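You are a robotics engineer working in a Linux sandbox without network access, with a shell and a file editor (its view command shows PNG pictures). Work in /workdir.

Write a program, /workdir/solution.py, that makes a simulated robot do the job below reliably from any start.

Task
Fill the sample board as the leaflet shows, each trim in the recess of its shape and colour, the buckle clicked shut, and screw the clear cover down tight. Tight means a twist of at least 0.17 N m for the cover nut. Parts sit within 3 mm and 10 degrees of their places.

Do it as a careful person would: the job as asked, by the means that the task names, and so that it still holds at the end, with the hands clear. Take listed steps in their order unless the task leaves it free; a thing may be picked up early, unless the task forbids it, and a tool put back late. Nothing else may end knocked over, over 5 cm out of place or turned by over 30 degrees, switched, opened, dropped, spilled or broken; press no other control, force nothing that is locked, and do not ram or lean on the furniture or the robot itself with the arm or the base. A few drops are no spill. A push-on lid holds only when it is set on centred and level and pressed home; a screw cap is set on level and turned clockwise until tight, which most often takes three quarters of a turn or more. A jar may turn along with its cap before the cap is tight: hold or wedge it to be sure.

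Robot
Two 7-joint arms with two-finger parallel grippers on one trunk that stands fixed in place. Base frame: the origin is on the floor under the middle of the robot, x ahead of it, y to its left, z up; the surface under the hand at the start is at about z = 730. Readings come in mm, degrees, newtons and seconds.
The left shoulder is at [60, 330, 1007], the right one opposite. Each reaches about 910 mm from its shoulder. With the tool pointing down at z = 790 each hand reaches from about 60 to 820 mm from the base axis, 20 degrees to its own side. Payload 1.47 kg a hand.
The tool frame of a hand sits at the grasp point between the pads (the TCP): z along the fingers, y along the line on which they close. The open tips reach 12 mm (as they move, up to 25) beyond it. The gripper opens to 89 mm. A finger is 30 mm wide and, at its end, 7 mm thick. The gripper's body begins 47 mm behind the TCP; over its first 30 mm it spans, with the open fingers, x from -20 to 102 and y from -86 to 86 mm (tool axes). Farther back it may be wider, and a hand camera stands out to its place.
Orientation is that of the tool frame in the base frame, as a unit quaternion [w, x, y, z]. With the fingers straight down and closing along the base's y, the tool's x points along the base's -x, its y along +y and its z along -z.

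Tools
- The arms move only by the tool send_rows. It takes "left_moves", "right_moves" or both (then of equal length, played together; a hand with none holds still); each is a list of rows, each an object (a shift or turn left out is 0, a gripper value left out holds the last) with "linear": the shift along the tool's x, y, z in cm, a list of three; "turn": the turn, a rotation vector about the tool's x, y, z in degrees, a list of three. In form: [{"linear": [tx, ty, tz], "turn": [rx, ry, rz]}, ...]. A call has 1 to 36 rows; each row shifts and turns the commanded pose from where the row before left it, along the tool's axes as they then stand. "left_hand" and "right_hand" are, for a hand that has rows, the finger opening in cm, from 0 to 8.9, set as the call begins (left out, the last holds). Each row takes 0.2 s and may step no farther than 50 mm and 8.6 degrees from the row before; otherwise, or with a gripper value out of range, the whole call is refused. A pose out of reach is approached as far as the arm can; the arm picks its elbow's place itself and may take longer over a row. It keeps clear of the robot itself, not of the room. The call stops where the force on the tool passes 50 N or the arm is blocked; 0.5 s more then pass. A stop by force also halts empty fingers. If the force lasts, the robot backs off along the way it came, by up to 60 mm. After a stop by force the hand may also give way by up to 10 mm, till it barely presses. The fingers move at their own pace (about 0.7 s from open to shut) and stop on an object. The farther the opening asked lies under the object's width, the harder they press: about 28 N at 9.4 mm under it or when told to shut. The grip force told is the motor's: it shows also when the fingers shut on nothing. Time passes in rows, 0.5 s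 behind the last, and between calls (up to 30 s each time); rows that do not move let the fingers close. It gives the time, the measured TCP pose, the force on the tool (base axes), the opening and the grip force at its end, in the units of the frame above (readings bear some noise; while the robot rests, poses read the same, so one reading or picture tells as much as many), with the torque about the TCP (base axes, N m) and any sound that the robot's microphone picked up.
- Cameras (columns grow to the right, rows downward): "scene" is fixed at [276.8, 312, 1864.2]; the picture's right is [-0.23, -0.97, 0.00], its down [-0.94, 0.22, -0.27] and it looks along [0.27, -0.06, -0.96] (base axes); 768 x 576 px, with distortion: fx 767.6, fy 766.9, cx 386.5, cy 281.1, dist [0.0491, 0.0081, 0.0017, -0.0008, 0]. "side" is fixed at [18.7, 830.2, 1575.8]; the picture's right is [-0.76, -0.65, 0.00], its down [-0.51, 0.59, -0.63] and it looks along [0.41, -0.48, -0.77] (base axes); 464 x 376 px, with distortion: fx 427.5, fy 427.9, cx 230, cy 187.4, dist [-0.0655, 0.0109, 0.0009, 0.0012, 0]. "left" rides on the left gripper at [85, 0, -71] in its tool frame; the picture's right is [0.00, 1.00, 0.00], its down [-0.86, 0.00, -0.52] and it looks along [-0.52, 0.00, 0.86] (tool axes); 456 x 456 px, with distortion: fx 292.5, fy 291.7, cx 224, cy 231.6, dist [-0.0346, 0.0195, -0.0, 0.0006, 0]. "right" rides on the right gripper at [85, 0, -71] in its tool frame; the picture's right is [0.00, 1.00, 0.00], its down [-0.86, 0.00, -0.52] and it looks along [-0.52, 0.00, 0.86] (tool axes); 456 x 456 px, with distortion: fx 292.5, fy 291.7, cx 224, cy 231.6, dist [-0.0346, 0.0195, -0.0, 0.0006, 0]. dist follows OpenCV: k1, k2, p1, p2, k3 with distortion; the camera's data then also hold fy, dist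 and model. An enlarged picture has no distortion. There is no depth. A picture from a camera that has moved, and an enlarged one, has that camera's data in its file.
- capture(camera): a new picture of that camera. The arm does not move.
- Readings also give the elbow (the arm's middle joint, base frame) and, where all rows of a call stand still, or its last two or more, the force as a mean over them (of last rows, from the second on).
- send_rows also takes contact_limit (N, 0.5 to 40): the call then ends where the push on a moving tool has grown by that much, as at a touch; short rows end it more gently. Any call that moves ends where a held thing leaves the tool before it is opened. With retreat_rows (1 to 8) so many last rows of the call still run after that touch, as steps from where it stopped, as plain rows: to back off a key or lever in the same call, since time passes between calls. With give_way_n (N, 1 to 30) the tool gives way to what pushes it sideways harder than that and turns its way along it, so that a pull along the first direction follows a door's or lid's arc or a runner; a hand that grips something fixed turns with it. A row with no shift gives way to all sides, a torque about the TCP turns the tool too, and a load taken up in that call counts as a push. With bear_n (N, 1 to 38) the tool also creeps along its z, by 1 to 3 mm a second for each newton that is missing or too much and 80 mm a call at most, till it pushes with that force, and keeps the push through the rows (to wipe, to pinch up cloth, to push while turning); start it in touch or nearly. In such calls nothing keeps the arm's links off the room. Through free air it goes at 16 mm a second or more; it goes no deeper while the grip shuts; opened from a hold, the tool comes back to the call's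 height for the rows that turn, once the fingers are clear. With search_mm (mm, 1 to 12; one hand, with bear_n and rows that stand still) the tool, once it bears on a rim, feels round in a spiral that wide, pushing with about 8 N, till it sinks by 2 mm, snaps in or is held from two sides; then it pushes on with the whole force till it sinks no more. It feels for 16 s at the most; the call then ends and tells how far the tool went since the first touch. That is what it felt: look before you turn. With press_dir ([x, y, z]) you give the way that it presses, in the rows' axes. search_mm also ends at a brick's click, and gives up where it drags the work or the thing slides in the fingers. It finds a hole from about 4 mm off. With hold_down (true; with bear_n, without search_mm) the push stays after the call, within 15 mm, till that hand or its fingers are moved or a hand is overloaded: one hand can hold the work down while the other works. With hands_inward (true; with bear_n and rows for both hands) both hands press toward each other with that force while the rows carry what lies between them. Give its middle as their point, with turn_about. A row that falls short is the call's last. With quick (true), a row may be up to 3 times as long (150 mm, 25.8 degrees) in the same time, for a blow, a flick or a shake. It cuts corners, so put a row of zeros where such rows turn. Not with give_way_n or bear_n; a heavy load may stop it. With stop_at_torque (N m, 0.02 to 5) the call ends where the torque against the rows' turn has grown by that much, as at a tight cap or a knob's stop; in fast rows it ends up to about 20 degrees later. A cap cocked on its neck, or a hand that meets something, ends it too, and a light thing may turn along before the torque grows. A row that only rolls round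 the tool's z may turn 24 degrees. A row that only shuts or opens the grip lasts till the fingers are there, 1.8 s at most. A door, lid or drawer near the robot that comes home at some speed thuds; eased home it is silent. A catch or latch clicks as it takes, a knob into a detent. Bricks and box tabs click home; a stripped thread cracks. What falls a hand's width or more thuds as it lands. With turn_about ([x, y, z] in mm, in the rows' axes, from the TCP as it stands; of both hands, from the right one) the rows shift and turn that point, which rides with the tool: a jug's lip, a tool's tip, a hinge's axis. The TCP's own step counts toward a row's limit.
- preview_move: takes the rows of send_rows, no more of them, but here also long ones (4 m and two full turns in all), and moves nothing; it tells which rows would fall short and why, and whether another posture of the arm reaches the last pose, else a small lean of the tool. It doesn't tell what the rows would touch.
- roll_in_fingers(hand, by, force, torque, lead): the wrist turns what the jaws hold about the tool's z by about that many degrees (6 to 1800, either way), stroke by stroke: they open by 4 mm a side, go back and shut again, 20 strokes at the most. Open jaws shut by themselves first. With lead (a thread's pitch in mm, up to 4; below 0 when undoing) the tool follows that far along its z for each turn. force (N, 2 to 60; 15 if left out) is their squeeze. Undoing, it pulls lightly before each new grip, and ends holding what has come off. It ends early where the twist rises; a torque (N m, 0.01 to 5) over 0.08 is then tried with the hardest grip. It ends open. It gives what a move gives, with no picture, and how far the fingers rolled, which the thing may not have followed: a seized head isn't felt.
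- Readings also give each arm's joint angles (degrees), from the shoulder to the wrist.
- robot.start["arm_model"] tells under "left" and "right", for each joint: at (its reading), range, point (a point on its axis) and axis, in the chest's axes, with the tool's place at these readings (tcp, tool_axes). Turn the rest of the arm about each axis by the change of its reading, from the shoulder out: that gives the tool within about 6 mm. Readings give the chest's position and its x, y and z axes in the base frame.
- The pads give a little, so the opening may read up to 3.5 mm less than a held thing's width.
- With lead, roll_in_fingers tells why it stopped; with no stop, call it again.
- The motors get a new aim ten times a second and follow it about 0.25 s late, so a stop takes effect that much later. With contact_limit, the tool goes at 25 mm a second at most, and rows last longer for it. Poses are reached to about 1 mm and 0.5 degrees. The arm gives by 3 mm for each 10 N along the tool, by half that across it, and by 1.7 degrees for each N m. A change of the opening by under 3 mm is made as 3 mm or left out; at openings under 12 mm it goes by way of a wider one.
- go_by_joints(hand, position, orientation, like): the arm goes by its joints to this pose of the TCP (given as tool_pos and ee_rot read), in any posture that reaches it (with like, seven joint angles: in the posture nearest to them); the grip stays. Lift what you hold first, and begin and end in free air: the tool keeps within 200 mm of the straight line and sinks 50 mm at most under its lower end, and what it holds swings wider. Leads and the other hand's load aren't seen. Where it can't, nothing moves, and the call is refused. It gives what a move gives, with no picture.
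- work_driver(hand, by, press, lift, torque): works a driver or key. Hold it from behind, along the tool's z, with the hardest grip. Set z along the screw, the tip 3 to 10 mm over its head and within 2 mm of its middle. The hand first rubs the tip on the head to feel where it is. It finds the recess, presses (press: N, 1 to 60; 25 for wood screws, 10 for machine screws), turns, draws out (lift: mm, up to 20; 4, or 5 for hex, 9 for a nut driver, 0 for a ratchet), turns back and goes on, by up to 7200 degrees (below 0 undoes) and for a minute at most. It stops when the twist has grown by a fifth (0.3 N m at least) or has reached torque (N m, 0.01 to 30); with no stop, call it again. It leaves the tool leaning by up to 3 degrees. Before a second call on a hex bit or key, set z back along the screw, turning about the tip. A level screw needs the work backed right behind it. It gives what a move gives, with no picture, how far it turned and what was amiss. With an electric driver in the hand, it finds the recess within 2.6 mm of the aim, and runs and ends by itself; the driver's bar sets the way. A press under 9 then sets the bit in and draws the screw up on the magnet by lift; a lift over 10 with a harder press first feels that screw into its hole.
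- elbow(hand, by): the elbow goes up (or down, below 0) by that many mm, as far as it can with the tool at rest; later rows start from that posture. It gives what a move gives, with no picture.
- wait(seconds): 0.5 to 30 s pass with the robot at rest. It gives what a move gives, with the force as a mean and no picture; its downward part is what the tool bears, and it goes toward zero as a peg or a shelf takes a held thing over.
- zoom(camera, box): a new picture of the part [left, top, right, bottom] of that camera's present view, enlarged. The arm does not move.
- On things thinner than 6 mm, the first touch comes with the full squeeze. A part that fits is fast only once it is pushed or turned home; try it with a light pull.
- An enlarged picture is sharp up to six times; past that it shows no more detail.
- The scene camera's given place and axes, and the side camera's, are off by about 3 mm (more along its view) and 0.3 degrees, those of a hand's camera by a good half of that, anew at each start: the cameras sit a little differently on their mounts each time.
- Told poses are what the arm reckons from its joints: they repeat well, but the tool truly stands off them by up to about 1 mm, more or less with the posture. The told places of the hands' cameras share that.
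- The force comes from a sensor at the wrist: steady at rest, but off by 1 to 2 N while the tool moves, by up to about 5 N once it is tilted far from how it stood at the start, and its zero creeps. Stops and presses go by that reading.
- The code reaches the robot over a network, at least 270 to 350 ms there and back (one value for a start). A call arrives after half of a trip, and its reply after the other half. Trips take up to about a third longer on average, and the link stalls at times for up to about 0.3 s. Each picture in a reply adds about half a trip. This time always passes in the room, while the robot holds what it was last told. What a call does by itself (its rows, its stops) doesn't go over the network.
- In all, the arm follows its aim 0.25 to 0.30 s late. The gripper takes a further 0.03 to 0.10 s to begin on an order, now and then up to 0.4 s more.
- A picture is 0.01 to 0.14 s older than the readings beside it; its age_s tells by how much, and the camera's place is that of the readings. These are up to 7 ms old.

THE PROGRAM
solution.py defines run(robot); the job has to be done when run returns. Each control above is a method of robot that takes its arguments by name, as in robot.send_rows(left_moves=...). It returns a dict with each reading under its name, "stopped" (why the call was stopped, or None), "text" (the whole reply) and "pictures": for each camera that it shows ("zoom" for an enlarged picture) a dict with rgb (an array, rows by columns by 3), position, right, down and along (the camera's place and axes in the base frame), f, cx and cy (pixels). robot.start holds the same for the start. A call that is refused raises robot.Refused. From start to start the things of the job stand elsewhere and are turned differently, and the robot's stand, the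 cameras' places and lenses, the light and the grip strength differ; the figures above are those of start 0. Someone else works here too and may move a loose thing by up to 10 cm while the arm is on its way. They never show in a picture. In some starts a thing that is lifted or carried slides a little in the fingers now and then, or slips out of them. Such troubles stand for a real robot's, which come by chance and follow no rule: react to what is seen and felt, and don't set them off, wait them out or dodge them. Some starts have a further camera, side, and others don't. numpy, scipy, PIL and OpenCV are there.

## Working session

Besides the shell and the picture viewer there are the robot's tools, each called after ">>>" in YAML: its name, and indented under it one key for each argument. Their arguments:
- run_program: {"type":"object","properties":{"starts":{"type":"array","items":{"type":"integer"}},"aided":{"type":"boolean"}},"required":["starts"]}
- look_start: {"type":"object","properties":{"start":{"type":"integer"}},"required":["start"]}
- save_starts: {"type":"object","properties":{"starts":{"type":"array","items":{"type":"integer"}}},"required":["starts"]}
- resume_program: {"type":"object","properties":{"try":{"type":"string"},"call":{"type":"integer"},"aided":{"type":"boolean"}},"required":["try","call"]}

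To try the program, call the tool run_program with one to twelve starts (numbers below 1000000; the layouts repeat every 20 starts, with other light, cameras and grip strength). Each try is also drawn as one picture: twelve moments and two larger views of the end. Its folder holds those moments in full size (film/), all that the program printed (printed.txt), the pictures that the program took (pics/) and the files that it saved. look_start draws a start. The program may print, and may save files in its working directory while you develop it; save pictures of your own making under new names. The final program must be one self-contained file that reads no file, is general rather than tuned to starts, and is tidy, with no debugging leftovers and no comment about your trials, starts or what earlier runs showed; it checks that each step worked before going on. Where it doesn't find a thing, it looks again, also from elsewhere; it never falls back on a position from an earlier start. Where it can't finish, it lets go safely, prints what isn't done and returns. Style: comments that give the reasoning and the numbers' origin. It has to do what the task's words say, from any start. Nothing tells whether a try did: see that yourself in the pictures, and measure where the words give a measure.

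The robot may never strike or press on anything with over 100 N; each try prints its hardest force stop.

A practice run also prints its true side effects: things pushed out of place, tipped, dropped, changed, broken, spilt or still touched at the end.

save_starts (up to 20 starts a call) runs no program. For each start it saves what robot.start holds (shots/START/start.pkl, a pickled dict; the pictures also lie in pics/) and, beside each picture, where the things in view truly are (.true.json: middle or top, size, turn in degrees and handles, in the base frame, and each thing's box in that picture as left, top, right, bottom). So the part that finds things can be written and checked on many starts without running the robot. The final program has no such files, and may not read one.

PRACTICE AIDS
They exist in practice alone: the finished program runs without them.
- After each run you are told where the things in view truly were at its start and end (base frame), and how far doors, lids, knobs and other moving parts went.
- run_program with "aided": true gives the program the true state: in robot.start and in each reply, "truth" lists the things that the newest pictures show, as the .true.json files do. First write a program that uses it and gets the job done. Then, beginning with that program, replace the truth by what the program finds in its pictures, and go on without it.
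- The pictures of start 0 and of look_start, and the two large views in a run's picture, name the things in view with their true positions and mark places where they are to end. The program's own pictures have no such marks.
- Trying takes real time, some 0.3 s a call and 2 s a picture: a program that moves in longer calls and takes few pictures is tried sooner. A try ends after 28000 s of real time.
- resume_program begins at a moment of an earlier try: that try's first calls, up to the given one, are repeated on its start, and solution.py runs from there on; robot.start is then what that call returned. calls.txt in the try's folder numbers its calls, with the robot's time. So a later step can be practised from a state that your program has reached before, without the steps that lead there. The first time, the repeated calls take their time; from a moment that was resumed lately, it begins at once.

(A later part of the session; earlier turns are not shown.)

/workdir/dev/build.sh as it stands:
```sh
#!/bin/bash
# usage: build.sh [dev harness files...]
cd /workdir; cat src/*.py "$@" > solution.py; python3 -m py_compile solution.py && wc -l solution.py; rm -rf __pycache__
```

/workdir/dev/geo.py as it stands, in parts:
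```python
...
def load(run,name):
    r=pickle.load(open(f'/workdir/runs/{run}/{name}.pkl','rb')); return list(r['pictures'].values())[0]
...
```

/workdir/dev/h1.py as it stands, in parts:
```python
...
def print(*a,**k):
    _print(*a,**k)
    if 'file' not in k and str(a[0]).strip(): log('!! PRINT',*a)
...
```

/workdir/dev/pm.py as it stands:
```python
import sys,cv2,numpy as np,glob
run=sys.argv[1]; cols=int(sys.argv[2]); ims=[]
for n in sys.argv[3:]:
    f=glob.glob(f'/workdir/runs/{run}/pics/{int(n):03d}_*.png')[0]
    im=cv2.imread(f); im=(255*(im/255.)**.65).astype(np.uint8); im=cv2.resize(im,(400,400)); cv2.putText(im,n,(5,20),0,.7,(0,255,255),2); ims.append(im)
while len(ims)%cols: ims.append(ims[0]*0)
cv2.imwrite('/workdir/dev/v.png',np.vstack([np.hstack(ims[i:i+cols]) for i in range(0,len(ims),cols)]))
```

```bash
cd /workdir && python3 dev/pm.py 045_start135 4 454 460 475 524 629 631 634 639 640 645 647 654 && python3 - <<'E'
import cv2,numpy as np
a=cv2.imread('/workdir/dev/v.png')
fs=[cv2.imread(f'/workdir/runs/045_start135/film/{n}.png') for n in ('08_1221s','11_2161s')]
print(fs[0].shape)
h,w=fs[0].shape[:2]
c=[cv2.resize((255*(f[int(.25*h):int(.55*h),int(.3*w):int(.75*w)]/255.)**.6).astype(np.uint8),(800,400),interpolation=cv2.INTER_CUBIC) for f in fs]
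cv2.imwrite('/workdir/dev/v.png',np.vstack([a,np.hstack(c)]))
E
sed -n 626,662p runs/045_start135/calls.txt
```

```text
(400, 640, 3)
626 1283.2 s send_rows
627 1283.6 s zoom
628 1284.5 s zoom
629 1286.5 s send_rows
630 1290.6 s send_rows
631 1292.1 s send_rows
632 1293.3 s send_rows
633 1299.7 s send_rows
634 1301.2 s send_rows
635 1304.3 s send_rows
636 1305.5 s send_rows
637 1307.0 s send_rows
638 1307.4 s zoom
639 1311.4 s send_rows
640 1311.8 s zoom
641 1314.7 s send_rows
642 1317.1 s send_rows
643 1318.8 s send_rows
644 1320.4 s send_rows
645 1322.0 s send_rows
646 1323.5 s send_rows
647 1324.7 s send_rows
648 1326.0 s send_rows
649 1326.4 s zoom
650 1330.3 s send_rows
651 1330.8 s zoom
652 1335.1 s send_rows
653 1335.4 s zoom
654 1339.0 s send_rows
655 1339.4 s zoom
656 1342.5 s send_rows
657 1342.9 s zoom
658 1343.5 s zoom
659 1344.0 s zoom
660 1344.5 s zoom
661 1351.4 s send_rows
662 1351.8 s zoom
```

View /workdir/dev/v.png

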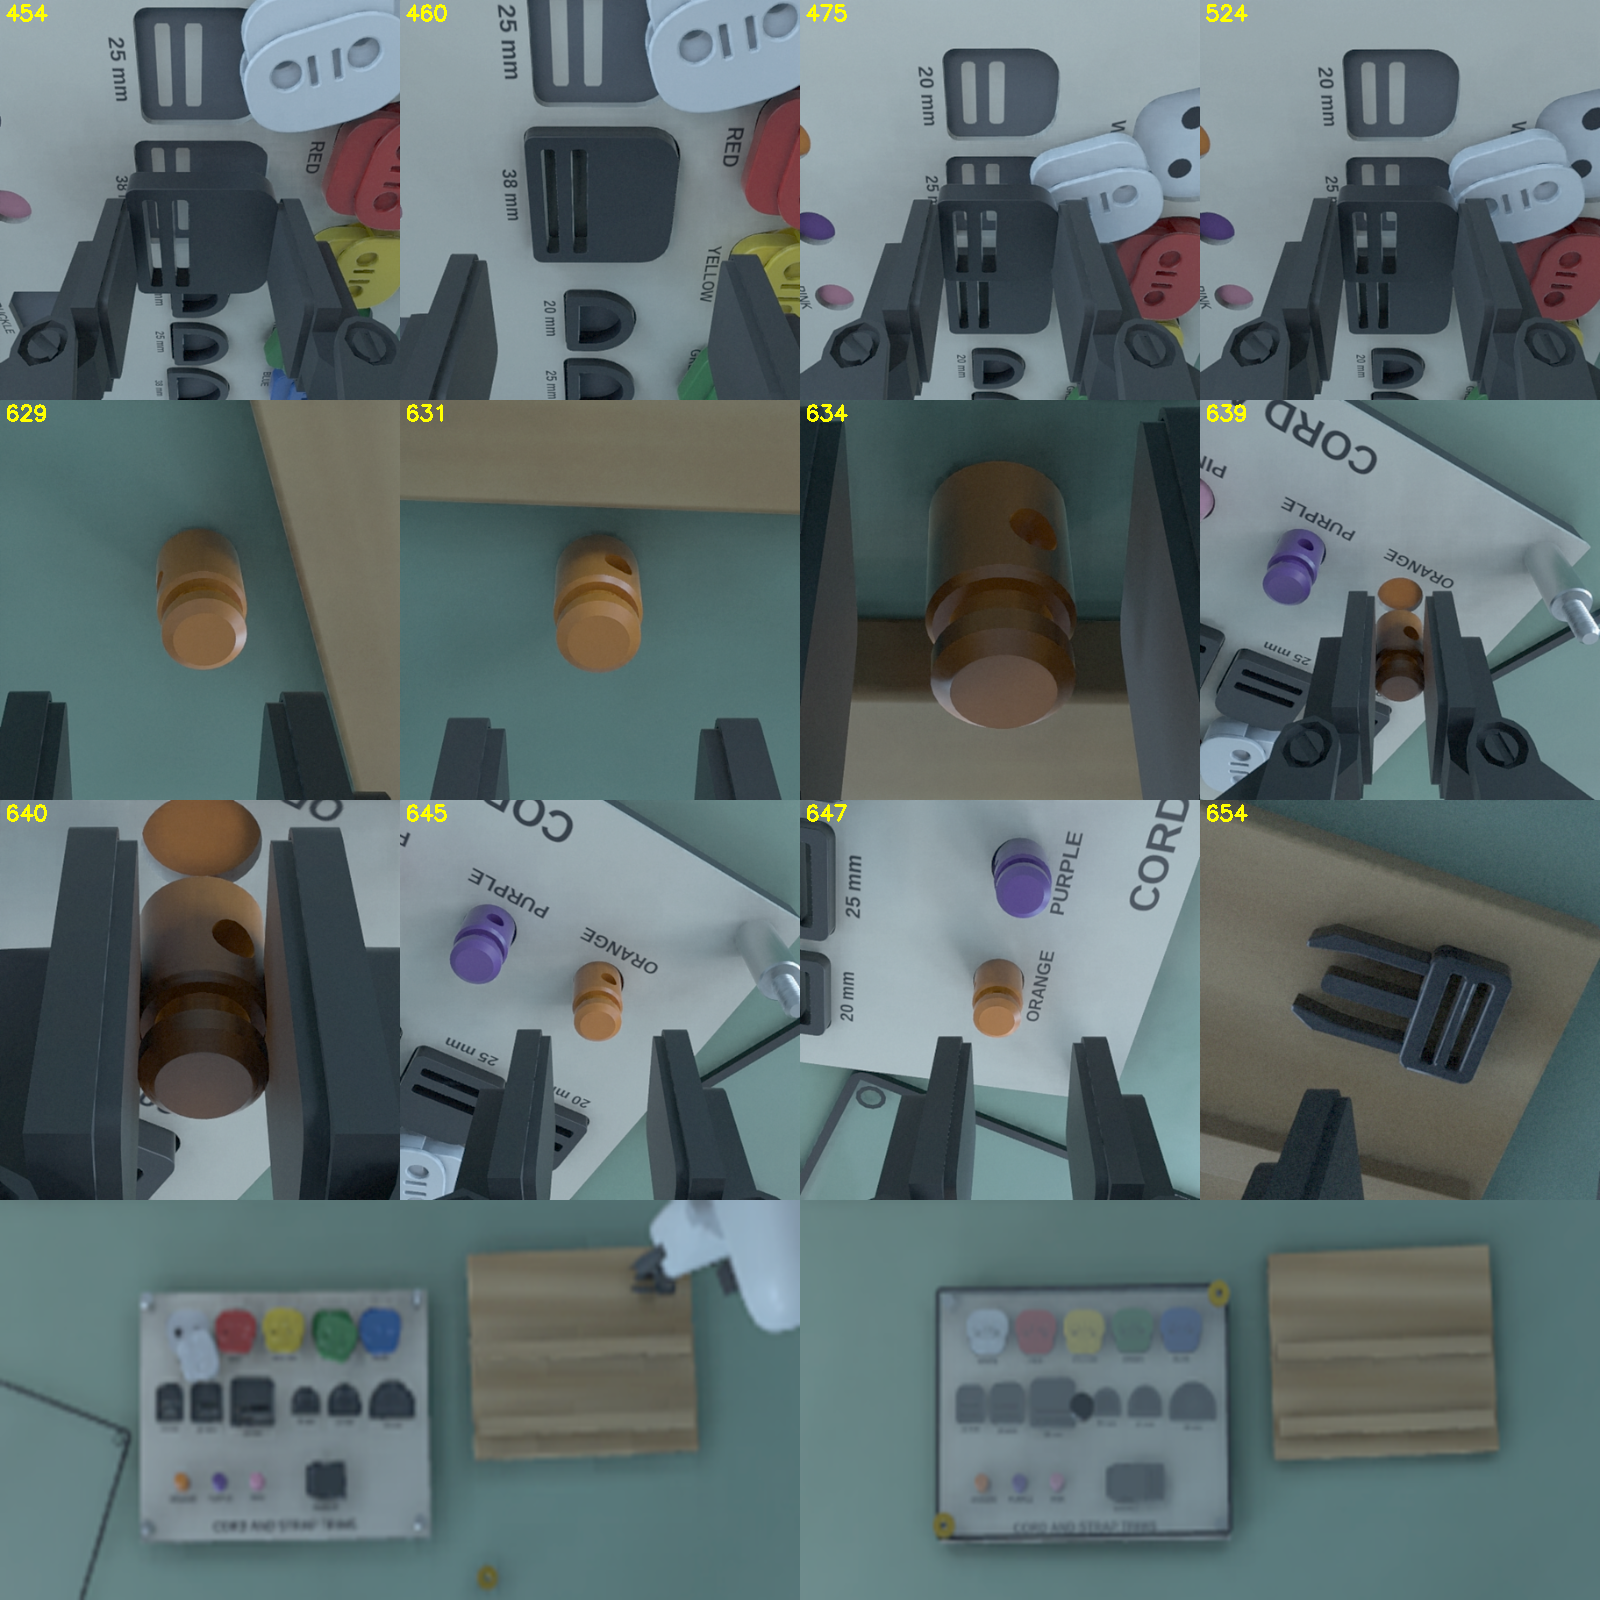

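```bash
cd /workdir && python3 - <<'E'
import glob,json,os
import numpy as np
F=sorted(glob.glob('runs/045_start135/pics/*_zoom.json'),key=lambda f:int(os.path.basename(f).split('_')[0]))
last=None
for f in F:
    n=int(os.path.basename(f).split('_')[0]); d=json.load(open(f)); p=np.round(d['position'])
    if 268<n<456 and (last is None or abs(p-last).max()>3): print(n,p,round(d['f']),end=' | ')
    last=p
E
python3 dev/pm.py 045_start135 4 275 277 296 314 376 401 403 415 421 435 441 455
```

```text
269 [589. 383. 860.] 443 | 275 [588. 384. 887.] 600 | 277 [667. 328. 888.] 605 | 280 [638. -56. 888.] 743 | 282 [560.  -1. 890.] 751 | 285 [559.  -0. 846.] 804 | 291 [ 313.  153. 1914.] 1783 | 322 [616.  75. 872.] 760 | 324 [539. 133. 871.] 760 | 328 [535. -36. 826.] 775 | 337 [428. -37. 872.] 760 | 339 [358.  29. 872.] 760 | 342 [360.  29. 828.] 804 | 347 [527. 194. 857.] 440 | 362 [527. 195. 884.] 605 | 364 [606. 138. 884.] 605 | 367 [ 638. -130.  891.] 895 | 369 [558. -75. 891.] 895 | 372 [560. -75. 847.] 1032 | 376 [527. 242. 859.] 443 | 401 [528. 245. 884.] 605 | 403 [606. 187. 885.] 605 | 405 [640.  13. 890.] 960 | 407 [560.  69. 891.] 960 | 410 [559.  69. 846.] 1140 | 415 [528. 282. 856.] 437 | 421 [528. 282. 885.] 605 | 423 [606. 225. 885.] 605 | 425 [573.   4. 891.] 710 | 427 [495.  59. 890.] 710 | 430 [ 495. -110.  845.] 749 | 435 [527. 168. 857.] 437 | 441 [526. 168. 883.] 594 | 443 [608. 222. 881.] 594 | 445 [604. 286. 884.] 710 | 447 [522. 339. 884.] 710 | 450 [522. 340. 839.] 740 | 454 [527. 344. 850.] 434 | 
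```

View /workdir/dev/v.png

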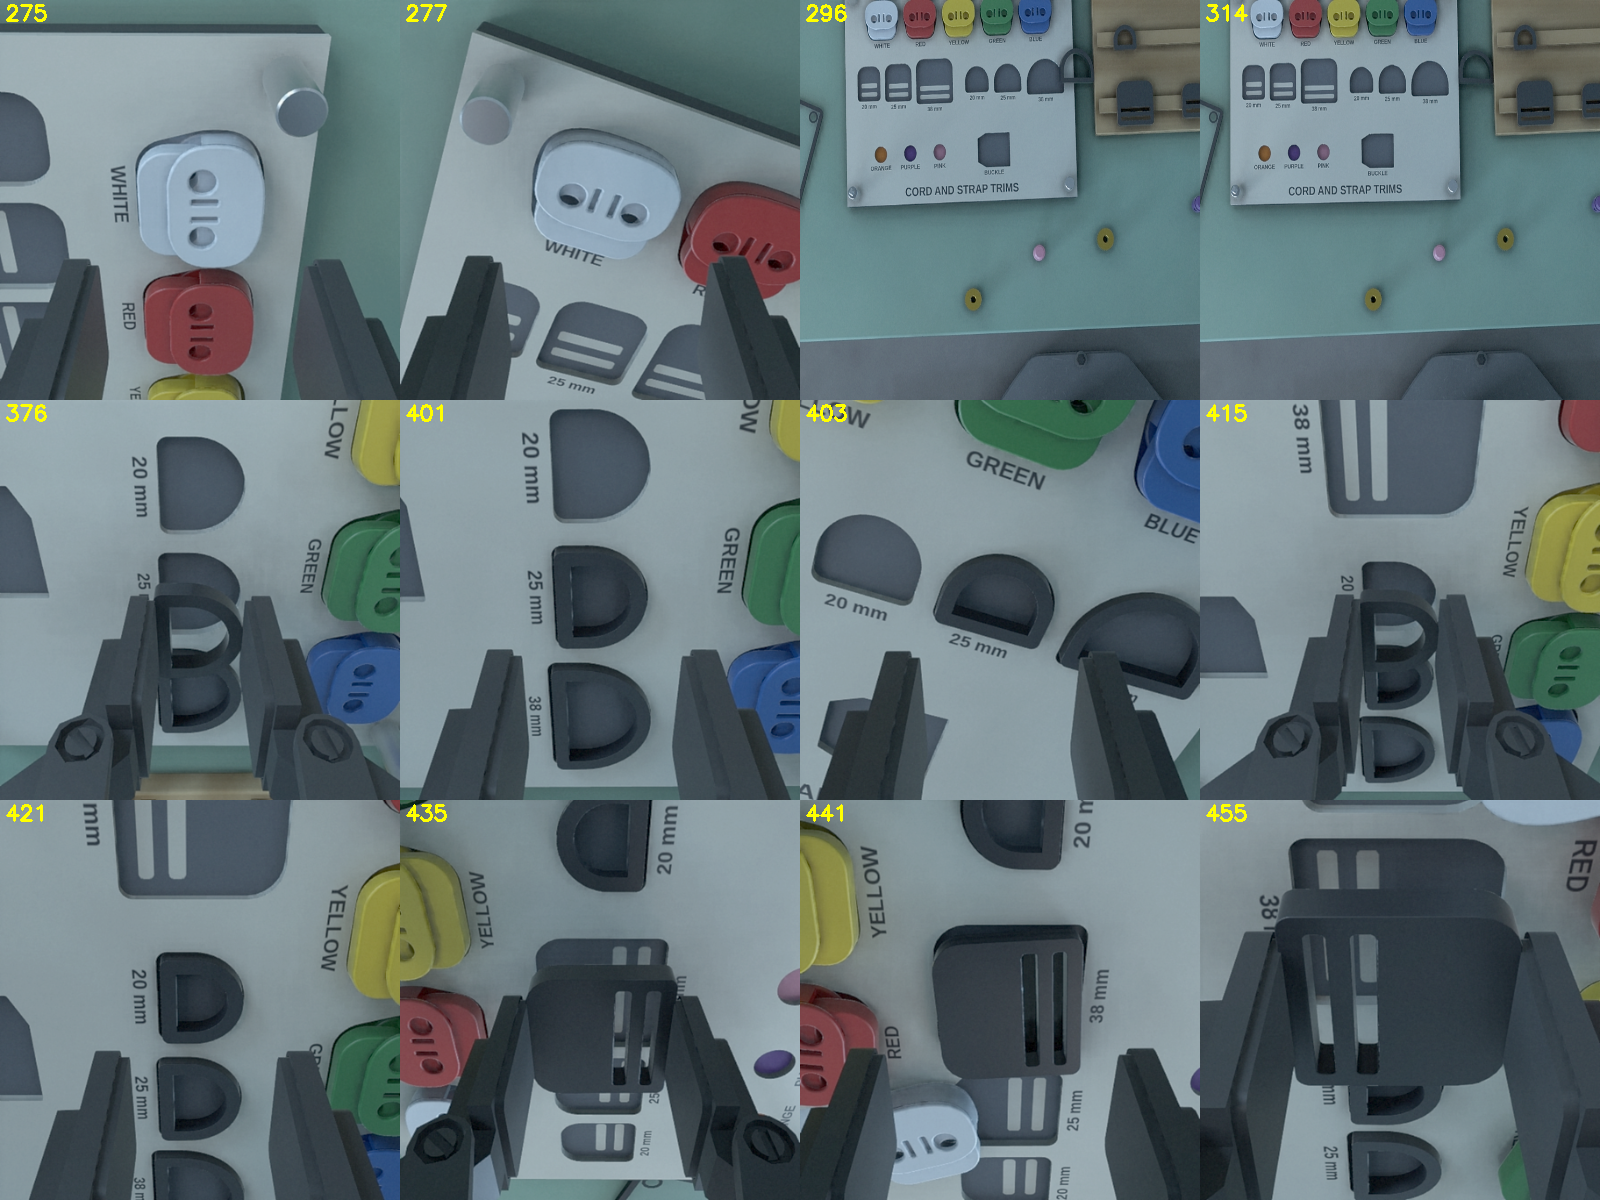

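```bash
cd /workdir && cp solution.py dev/solution_045.py && rm -rf dev/src_045 && cp -r src dev/src_045 && head -5 runs/045_start135/calls.txt; python3 - <<'E'
import glob,json,os
F=sorted(int(os.path.basename(f).split('_')[0]) for f in glob.glob('runs/045_start135/pics/*_zoom.json'))
L=[l.split() for l in open('runs/045_start135/calls.txt') if l[0].isdigit()]
Z=[l for l in L if l[3]=='zoom']; print(len(F),len(Z),len(L))
m={z[0]:f for z,f in zip(Z,F)}
prev=0
for l in L:
    if 300<int(l[0])<475: print(l[0],l[3][:4],round(float(l[1])-prev,1),m.get(l[0],''),end=' | ')
    prev=float(l[1])
E
```

```text
1 0.3 s zoom
2 0.8 s zoom
3 6.0 s go_by_joints
4 6.3 s zoom
5 6.9 s zoom
387 387 1093
301 zoom 0.4 342 | 302 send 1.5  | 303 send 1.5  | 304 send 5.1  | 305 zoom 0.3 347 | 306 zoom 0.8 348 | 307 send 1.8  | 308 send 2.0  | 309 send 1.1  | 310 send 1.3  | 311 send 1.9  | 312 send 1.2  | 313 send 1.2  | 314 send 2.3  | 315 send 1.1  | 316 send 1.1  | 317 send 2.5  | 318 send 1.4  | 319 send 1.5  | 320 zoom 0.4 362 | 321 send 3.6  | 322 zoom 0.3 364 | 323 send 3.7  | 324 zoom 0.5 367 | 325 send 3.9  | 326 zoom 0.5 369 | 327 send 2.1  | 328 send 1.8  | 329 zoom 0.3 372 | 330 send 1.7  | 331 send 1.6  | 332 send 6.6  | 333 zoom 0.4 376 | 334 zoom 0.7 377 | 335 send 1.7  | 336 send 2.5  | 337 send 1.1  | 338 send 1.1  | 339 send 2.0  | 340 send 1.1  | 341 send 1.1  | 342 send 1.9  | 343 send 1.1  | 344 send 1.1  | 345 send 2.0  | 346 send 1.2  | 347 send 1.1  | 348 send 2.3  | 349 send 1.1  | 350 send 1.1  | 351 send 2.1  | 352 send 1.1  | 353 send 1.1  | 354 send 2.9  | 355 send 1.3  | 356 send 1.5  | 357 zoom 0.5 401 | 358 send 3.9  | 359 zoom 0.4 403 | 360 send 3.3  | 361 zoom 0.4 405 | 362 send 3.5  | 363 zoom 0.4 407 | 364 send 2.1  | 365 send 1.7  | 366 zoom 0.5 410 | 367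 send 1.8  | 368 send 1.7  | 369 send 3.8  | 370 zoom 0.5 415 | 371 zoom 0.7 416 | 372 send 1.7  | 373 send 2.8  | 374 send 1.8  | 375 send 1.6  | 376 zoom 0.4 421 | 377 send 4.0  | 378 zoom 0.4 423 | 379 send 3.8  | 380 zoom 0.4 425 | 381 send 4.0  | 382 zoom 0.4 427 | 383 send 7.3  | 384 send 2.0  | 385 zoom 0.4 430 | 386 send 2.0  | 387 send 1.7  | 388 send 4.5  | 389 zoom 0.4 435 | 390 zoom 0.8 436 | 391 send 1.7  | 392 send 2.7  | 393 send 1.4  | 394 send 1.6  | 395 zoom 0.3 441 | 396 send 3.9  | 397 zoom 0.4 443 | 398 send 3.8  | 399 zoom 0.3 445 | 400 send 3.6  | 401 zoom 0.4 447 | 402 send 2.5  | 403 send 1.9  | 404 zoom 0.4 450 | 405 send 2.1  | 406 send 1.7  | 407 send 1.6  | 408 zoom 0.4 454 | 409 zoom 0.6 455 | 410 send 1.7  | 411 send 2.4  | 412 send 1.4  | 413 send 1.6  | 414 zoom 0.3 460 | 415 send 4.0  | 416 zoom 0.4 463 | 417 send 4.8  | 418 zoom 0.4 465 | 419 send 4.1  | 420 zoom 0.3 467 | 421 send 2.5  | 422 send 1.9  | 423 zoom 0.4 470 | 424 send 1.8  | 425 send 1.7  | 426 send 8.3  | 427 send 1.2  | 428 zoom 0.4 475 | 429 zoom 0.7 476 | 430 send 1.9  | 431 send 1.7  | 432 send 1.5  | 433 send 1.5  | 434 send 1.5  | 435 send 1.7  | 436 send 1.4  | 437 send 1.5  | 438 send 1.4  | 439 send 1.6  | 440 send 1.4  | 441 send 1.6  | 442 send 1.4  | 443 send 1.6  | 444 send 1.4  | 445 send 1.6  | 446 send 1.3  | 447 send 1.8  | 448 zoom 0.4 496 | 449 send 3.9  | 450 zoom 0.4 498 | 451 send 8.8  | 452 zoom 0.4 500 | 453 send 3.5  | 454 zoom 0.4 502 | 455 send 2.9  | 456 send 2.7  | 457 zoom 0.4 505 | 458 send 1.7  | 459 send 1.7  | 460 send 3.4  | 461 send 1.4  | 462 send 2.8  | 463 send 1.2  | 464 send 1.2  | 465 send 2.4  | 466 zoom 0.3 515 | 467 send 3.6  | 468 zoom 0.4 517 | 469 send 2.3  | 470 send 1.9  | 471 zoom 0.4 520 | 472 send 2.0  | 473 send 1.7  |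 474 send 3.9  | 
```

```bash
cd /workdir && cat > solution.py <<'E'
def run(robot):
    s=robot.start
    print([l for l in s['text'].splitlines() if l.startswith(('left','heard','stopped'))])
    for cam in ('scene',):
        r=robot.capture(camera=cam)
        T=r['truth'] if isinstance(r['truth'],list) else r['truth']['things']
        print([(t['centre'],t['yaw'],t['tilt']) for t in T if t['centre'][1]>80 and 480<t['centre'][0]<620])
    raise SystemError('probe only')
E
```

```text
(no output)
```

>>> resume_program:
  try: "045_start135"
  call: 391
  aided: true

```text
start 135: the program crashed; ended at 802 s after 1 calls; force stops 0; side effects: sb ladder2 is still touched; picture: runs/046_start135/film.png
truly, at the start (base frame, mm): sample rope lock middle [322.0, 101.0, 736.0], turned -75.0 degrees; sample rope lock middle [443.0, -285.0, 736.0], turned 173.0 degrees; sample rope lock middle [804.0, -116.0, 736.0], turned 84.0 degrees; sample rope lock middle [367.0, 207.0, 736.0], turned 65.0 degrees; sample rope lock middle [336.0, -69.0, 736.0], turned 164.0 degrees; narrow ladder buckle middle [495.0, -100.0, 753.0], turned -90.0 degrees; medium ladder buckle middle [495.0, -160.0, 753.0], turned -90.0 degrees; wide ladder buckle middle [495.0, -25.0, 753.0], turned -90.0 degrees; narrow strap ring middle [560.0, -15.0, 752.0], turned -90.0 degrees; medium strap ring middle [560.0, -160.0, 752.0], turned -90.0 degrees; wide strap ring middle [560.0, -85.0, 752.0], turned -90.0 degrees; barrel toggle middle [665.0, -41.0, 743.0], turned -117.0 degrees; barrel toggle middle [461.0, -290.0, 754.0], turned -78.0 degrees; barrel toggle middle [355.0, 103.0, 743.0], turned 153.0 degrees; buckle socket middle [379.0, -188.0, 737.0],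 turned 18.0 degrees; board cover middle [455.0, 555.0, 743.0], turned -110.0 degrees
truly, at the end (base frame, mm): sample rope lock middle [591.0, 319.0, 748.0], turned -90.0 degrees; sample rope lock middle [590.0, 269.0, 748.0], turned -91.0 degrees; sample rope lock middle [588.0, 219.0, 748.0], turned -90.0 degrees; sample rope lock middle [588.0, 169.0, 748.0], turned -91.0 degrees; sample rope lock middle [587.0, 119.0, 748.0], turned -91.0 degrees; narrow ladder buckle middle [495.0, -100.0, 753.0], turned -90.0 degrees; medium ladder buckle middle [495.0, -160.0, 753.0], turned -90.0 degrees; wide ladder buckle middle [528.0, 253.0, 753.0], turned -91.0 degrees; narrow strap ring middle [527.0, 198.0, 745.0], turned -91.0 degrees; medium strap ring middle [527.0, 158.0, 745.0], turned -91.0 degrees; wide strap ring middle [526.0, 109.0, 745.0], turned -91.0 degrees; barrel toggle middle [665.0, -41.0, 743.0], turned -117.0 degrees; barrel toggle middle [396.0, -105.0, 743.0], turned 48.0 degrees; barrel toggle middle [355.0, 103.0, 743.0], turned 153.0 degrees; buckle socket middle [379.0, -188.0, 737.0], turned 18.0 degrees; board cover middle [455.0, 555.0, 743.0], turned -110.0 degrees
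['left_tool_pos: [528.5, 252.6, 775.4]', 'left_ee_rot: [-0.004, -0.702, 0.712, 0.001]', 'left_wrist_force: [0.3, 0.0, 0.1]', 'left_moment: [-0.02, 0.07, 0.0]', 'left_finger_gap: 42.9', 'left_grip_force: 27.4', 'left_joint angles: [-5.7, 20.1, 14.8, 127.0, -8.6, 34.1, -75.4]', 'left_elbow: [209.1, 331.0, 1264.9]', "left joints allow a turn about the tool's z of: [130.0, -300.0]"]
[([591.0, 319.0, 748.0], -90.0, 0), ([590.0, 269.0, 748.0], -91.0, 0), ([588.0, 219.0, 748.0], -90.0, 1), ([588.0, 169.0, 748.0], -91.0, 0), ([587.0, 119.0, 748.0], -91.0, 0), ([528.0, 253.0, 753.0], -91.0, 0), ([527.0, 198.0, 745.0], -91.0, 0), ([527.0, 158.0, 745.0], -91.0, 0), ([526.0, 109.0, 745.0], -91.0, 0)]
Traceback (most recent call last):
  File "solution.py", line 8, in run
    raise SystemError('probe only')
SystemError: probe only
```

```bash
cd /workdir && dev/build.sh && cmp solution.py runs/045_start135/solution.py && echo "restored, identical to the tested file"; python3 dev/pm.py 045_start135 4 322 324 328 337 347 348 362 364 377 416 423 443
```

```text
2440 solution.py
restored, identical to the tested file
```

View /workdir/dev/v.png

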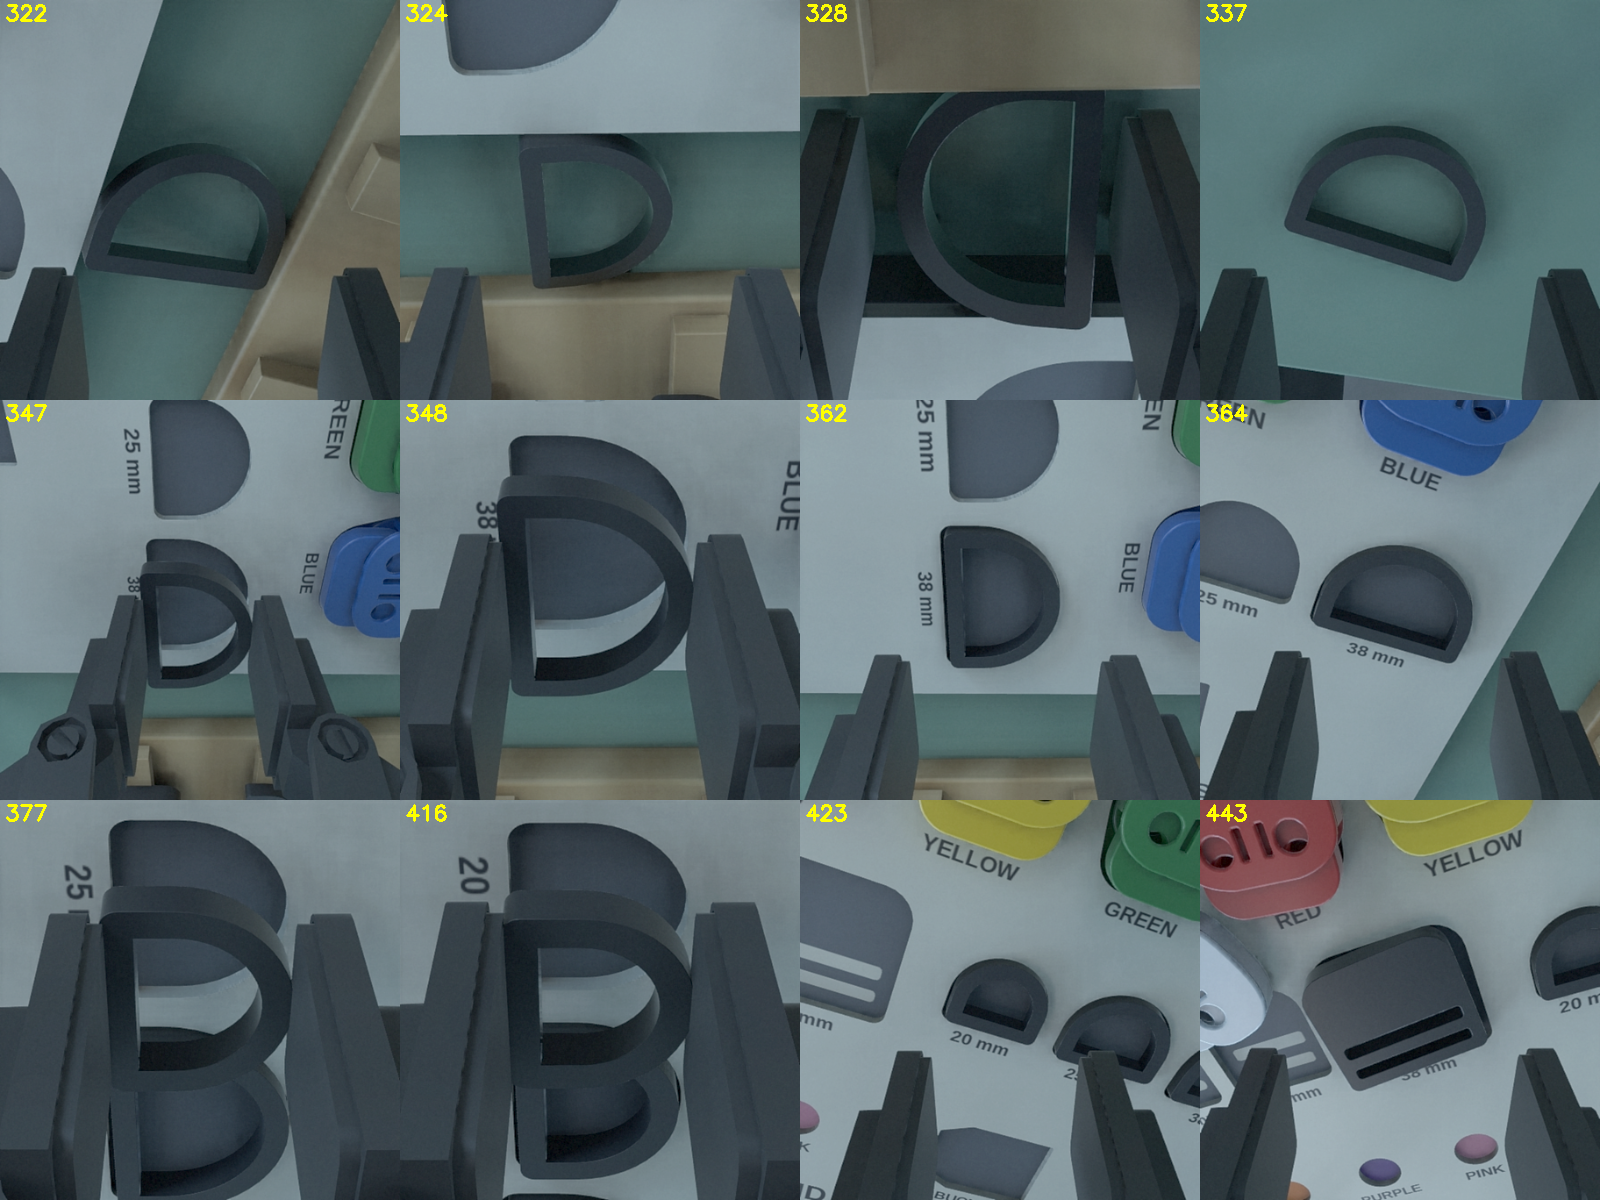

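```bash
cd /workdir && cat > dev/probe.py <<'E'
def run(robot):
    s=robot.start
    print([l for l in s['text'].splitlines() if not l.startswith(('right','chest'))])
    r=robot.capture(camera='scene')
    T=r['truth'] if isinstance(r['truth'],list) else r['truth']['things']
    print([(t['centre'],t['yaw'],t['tilt']) for t in T if t['centre'][1]>80 and 480<t['centre'][0]<620])
E
cp dev/probe.py solution.py
```

```text
(no output)
```

>>> resume_program:
  try: "045_start135"
  call: 392
  aided: true

```text
start 135: the program ran to its end; ended at 805 s after 1 calls; force stops 0; side effects: sb ladder2 is still touched; sb board is still touched; picture: runs/047_start135/film.png
truly, at the start (base frame, mm): sample rope lock middle [322.0, 101.0, 736.0], turned -75.0 degrees; sample rope lock middle [443.0, -285.0, 736.0], turned 173.0 degrees; sample rope lock middle [804.0, -116.0, 736.0], turned 84.0 degrees; sample rope lock middle [367.0, 207.0, 736.0], turned 65.0 degrees; sample rope lock middle [336.0, -69.0, 736.0], turned 164.0 degrees; narrow ladder buckle middle [495.0, -100.0, 753.0], turned -90.0 degrees; medium ladder buckle middle [495.0, -160.0, 753.0], turned -90.0 degrees; wide ladder buckle middle [495.0, -25.0, 753.0], turned -90.0 degrees; narrow strap ring middle [560.0, -15.0, 752.0], turned -90.0 degrees; medium strap ring middle [560.0, -160.0, 752.0], turned -90.0 degrees; wide strap ring middle [560.0, -85.0, 752.0], turned -90.0 degrees; barrel toggle middle [665.0, -41.0, 743.0], turned -117.0 degrees; barrel toggle middle [461.0, -290.0, 754.0], turned -78.0 degrees; barrel toggle middle [355.0, 103.0, 743.0], turned 153.0 degrees; buckle socket middle [379.0, -188.0, 737.0], turned 18.0 degrees; board cover middle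 [455.0, 555.0, 743.0], turned -110.0 degrees
truly, at the end (base frame, mm): sample rope lock middle [591.0, 319.0, 748.0], turned -90.0 degrees; sample rope lock middle [590.0, 269.0, 748.0], turned -91.0 degrees; sample rope lock middle [588.0, 219.0, 748.0], turned -90.0 degrees; sample rope lock middle [588.0, 169.0, 748.0], turned -91.0 degrees; sample rope lock middle [587.0, 119.0, 748.0], turned -91.0 degrees; narrow ladder buckle middle [495.0, -100.0, 753.0], turned -90.0 degrees; medium ladder buckle middle [495.0, -160.0, 753.0], turned -90.0 degrees; wide ladder buckle middle [528.0, 253.0, 746.0], turned -91.0 degrees; narrow strap ring middle [527.0, 198.0, 745.0], turned -91.0 degrees; medium strap ring middle [527.0, 158.0, 745.0], turned -91.0 degrees; wide strap ring middle [526.0, 109.0, 745.0], turned -91.0 degrees; barrel toggle middle [665.0, -41.0, 743.0], turned -117.0 degrees; barrel toggle middle [396.0, -105.0, 743.0], turned 48.0 degrees; barrel toggle middle [355.0, 103.0, 743.0], turned 153.0 degrees; buckle socket middle [379.0, -188.0, 737.0], turned 18.0 degrees; board cover middle [455.0, 555.0, 743.0], turned -110.0 degrees
['clock: 804.0', 'left_tool_pos: [528.4, 252.4, 768.9]', 'left_ee_rot: [-0.003, -0.702, 0.712, 0.0]', 'left_wrist_force: [-0.1, 0.3, 2.4]', 'left_moment: [-0.03, 0.01, 0.02]', 'left_finger_gap: 42.9', 'left_grip_force: 27.4', 'left_joint angles: [-5.4, 21.0, 14.5, 127.2, -9.1, 33.0, -74.9]', 'left_elbow: [213.1, 331.0, 1261.9]', "left joints allow a turn about the tool's z of: [130.0, -300.0]"]
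[([591.0, 319.0, 748.0], -90.0, 0), ([590.0, 269.0, 748.0], -91.0, 0), ([588.0, 219.0, 748.0], -90.0, 1), ([588.0, 169.0, 748.0], -91.0, 0), ([587.0, 119.0, 748.0], -91.0, 0), ([528.0, 253.0, 746.0], -91.0, 0), ([527.0, 198.0, 745.0], -91.0, 0), ([527.0, 158.0, 745.0], -91.0, 0), ([526.0, 109.0, 745.0], -91.0, 0)]
```

>>> resume_program:
  try: "045_start135"
  call: 393
  aided: true

```text
start 135: the program ran to its end; ended at 806 s after 1 calls; force stops 0; side effects: sb board is still touched; picture: runs/048_start135/film.png
truly, at the start (base frame, mm): sample rope lock middle [322.0, 101.0, 736.0], turned -75.0 degrees; sample rope lock middle [443.0, -285.0, 736.0], turned 173.0 degrees; sample rope lock middle [804.0, -116.0, 736.0], turned 84.0 degrees; sample rope lock middle [367.0, 207.0, 736.0], turned 65.0 degrees; sample rope lock middle [336.0, -69.0, 736.0], turned 164.0 degrees; narrow ladder buckle middle [495.0, -100.0, 753.0], turned -90.0 degrees; medium ladder buckle middle [495.0, -160.0, 753.0], turned -90.0 degrees; wide ladder buckle middle [495.0, -25.0, 753.0], turned -90.0 degrees; narrow strap ring middle [560.0, -15.0, 752.0], turned -90.0 degrees; medium strap ring middle [560.0, -160.0, 752.0], turned -90.0 degrees; wide strap ring middle [560.0, -85.0, 752.0], turned -90.0 degrees; barrel toggle middle [665.0, -41.0, 743.0], turned -117.0 degrees; barrel toggle middle [461.0, -290.0, 754.0], turned -78.0 degrees; barrel toggle middle [355.0, 103.0, 743.0], turned 153.0 degrees; buckle socket middle [379.0, -188.0, 737.0], turned 18.0 degrees; board cover middle [455.0, 555.0, 743.0], turned -110.0 degrees
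truly, at the end (base frame, mm): sample rope lock middle [556.0, 306.0, 751.0], turned -163.0 degrees; sample rope lock middle [585.0, 268.0, 749.0], turned -98.0 degrees; sample rope lock middle [585.0, 220.0, 748.0], turned -94.0 degrees; sample rope lock middle [575.0, 165.0, 750.0], turned -111.0 degrees; sample rope lock middle [580.0, 119.0, 748.0], turned -90.0 degrees; narrow ladder buckle middle [495.0, -100.0, 753.0], turned -90.0 degrees; medium ladder buckle middle [495.0, -160.0, 753.0], turned -90.0 degrees; wide ladder buckle middle [525.0, 256.0, 748.0], turned -88.0 degrees; narrow strap ring middle [524.0, 198.0, 745.0], turned -92.0 degrees; medium strap ring middle [524.0, 158.0, 745.0], turned -92.0 degrees; wide strap ring middle [522.0, 110.0, 745.0], turned -92.0 degrees; barrel toggle middle [665.0, -41.0, 743.0], turned -117.0 degrees; barrel toggle middle [396.0, -105.0, 743.0], turned 48.0 degrees; barrel toggle middle [355.0, 103.0, 743.0], turned 153.0 degrees; buckle socket middle [379.0, -188.0, 737.0], turned 18.0 degrees; board cover middle [455.0, 555.0, 743.0], turned -110.0 degrees
['clock: 805.4', 'left_tool_pos: [528.1, 252.5, 767.9]', 'left_ee_rot: [-0.002, -0.699, 0.715, 0.0]', 'left_wrist_force: [1.0, 0.1, 0.9]', 'left_mean force: [0.59, 0.05, 1.36]', 'left_moment: [-0.03, 0.06, 0.01]', 'left_finger_gap: 49.9', 'left_grip_force: 0.0', 'left_joint angles: [-5.5, 21.1, 14.6, 127.3, -9.3, 32.8, -75.3]', 'left_elbow: [213.1, 330.9, 1262.1]', "left joints allow a turn about the tool's z of: [130.0, -300.0]"]
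[([575.0, 315.0, 751.0], -114.0, 3), ([585.0, 268.0, 749.0], -98.0, 4), ([585.0, 219.0, 748.0], -93.0, 1), ([577.0, 167.0, 750.0], -108.0, 5), ([580.0, 119.0, 748.0], -90.0, 1), ([525.0, 256.0, 748.0], -87.0, 4), ([523.0, 198.0, 747.0], -92.0, 8), ([524.0, 158.0, 746.0], -92.0, 2), ([521.0, 110.0, 747.0], -92.0, 6)]
```

```bash
cd /workdir && dev/build.sh && cmp solution.py runs/045_start135/solution.py && echo restored
```

```text
2440 solution.py
restored
```

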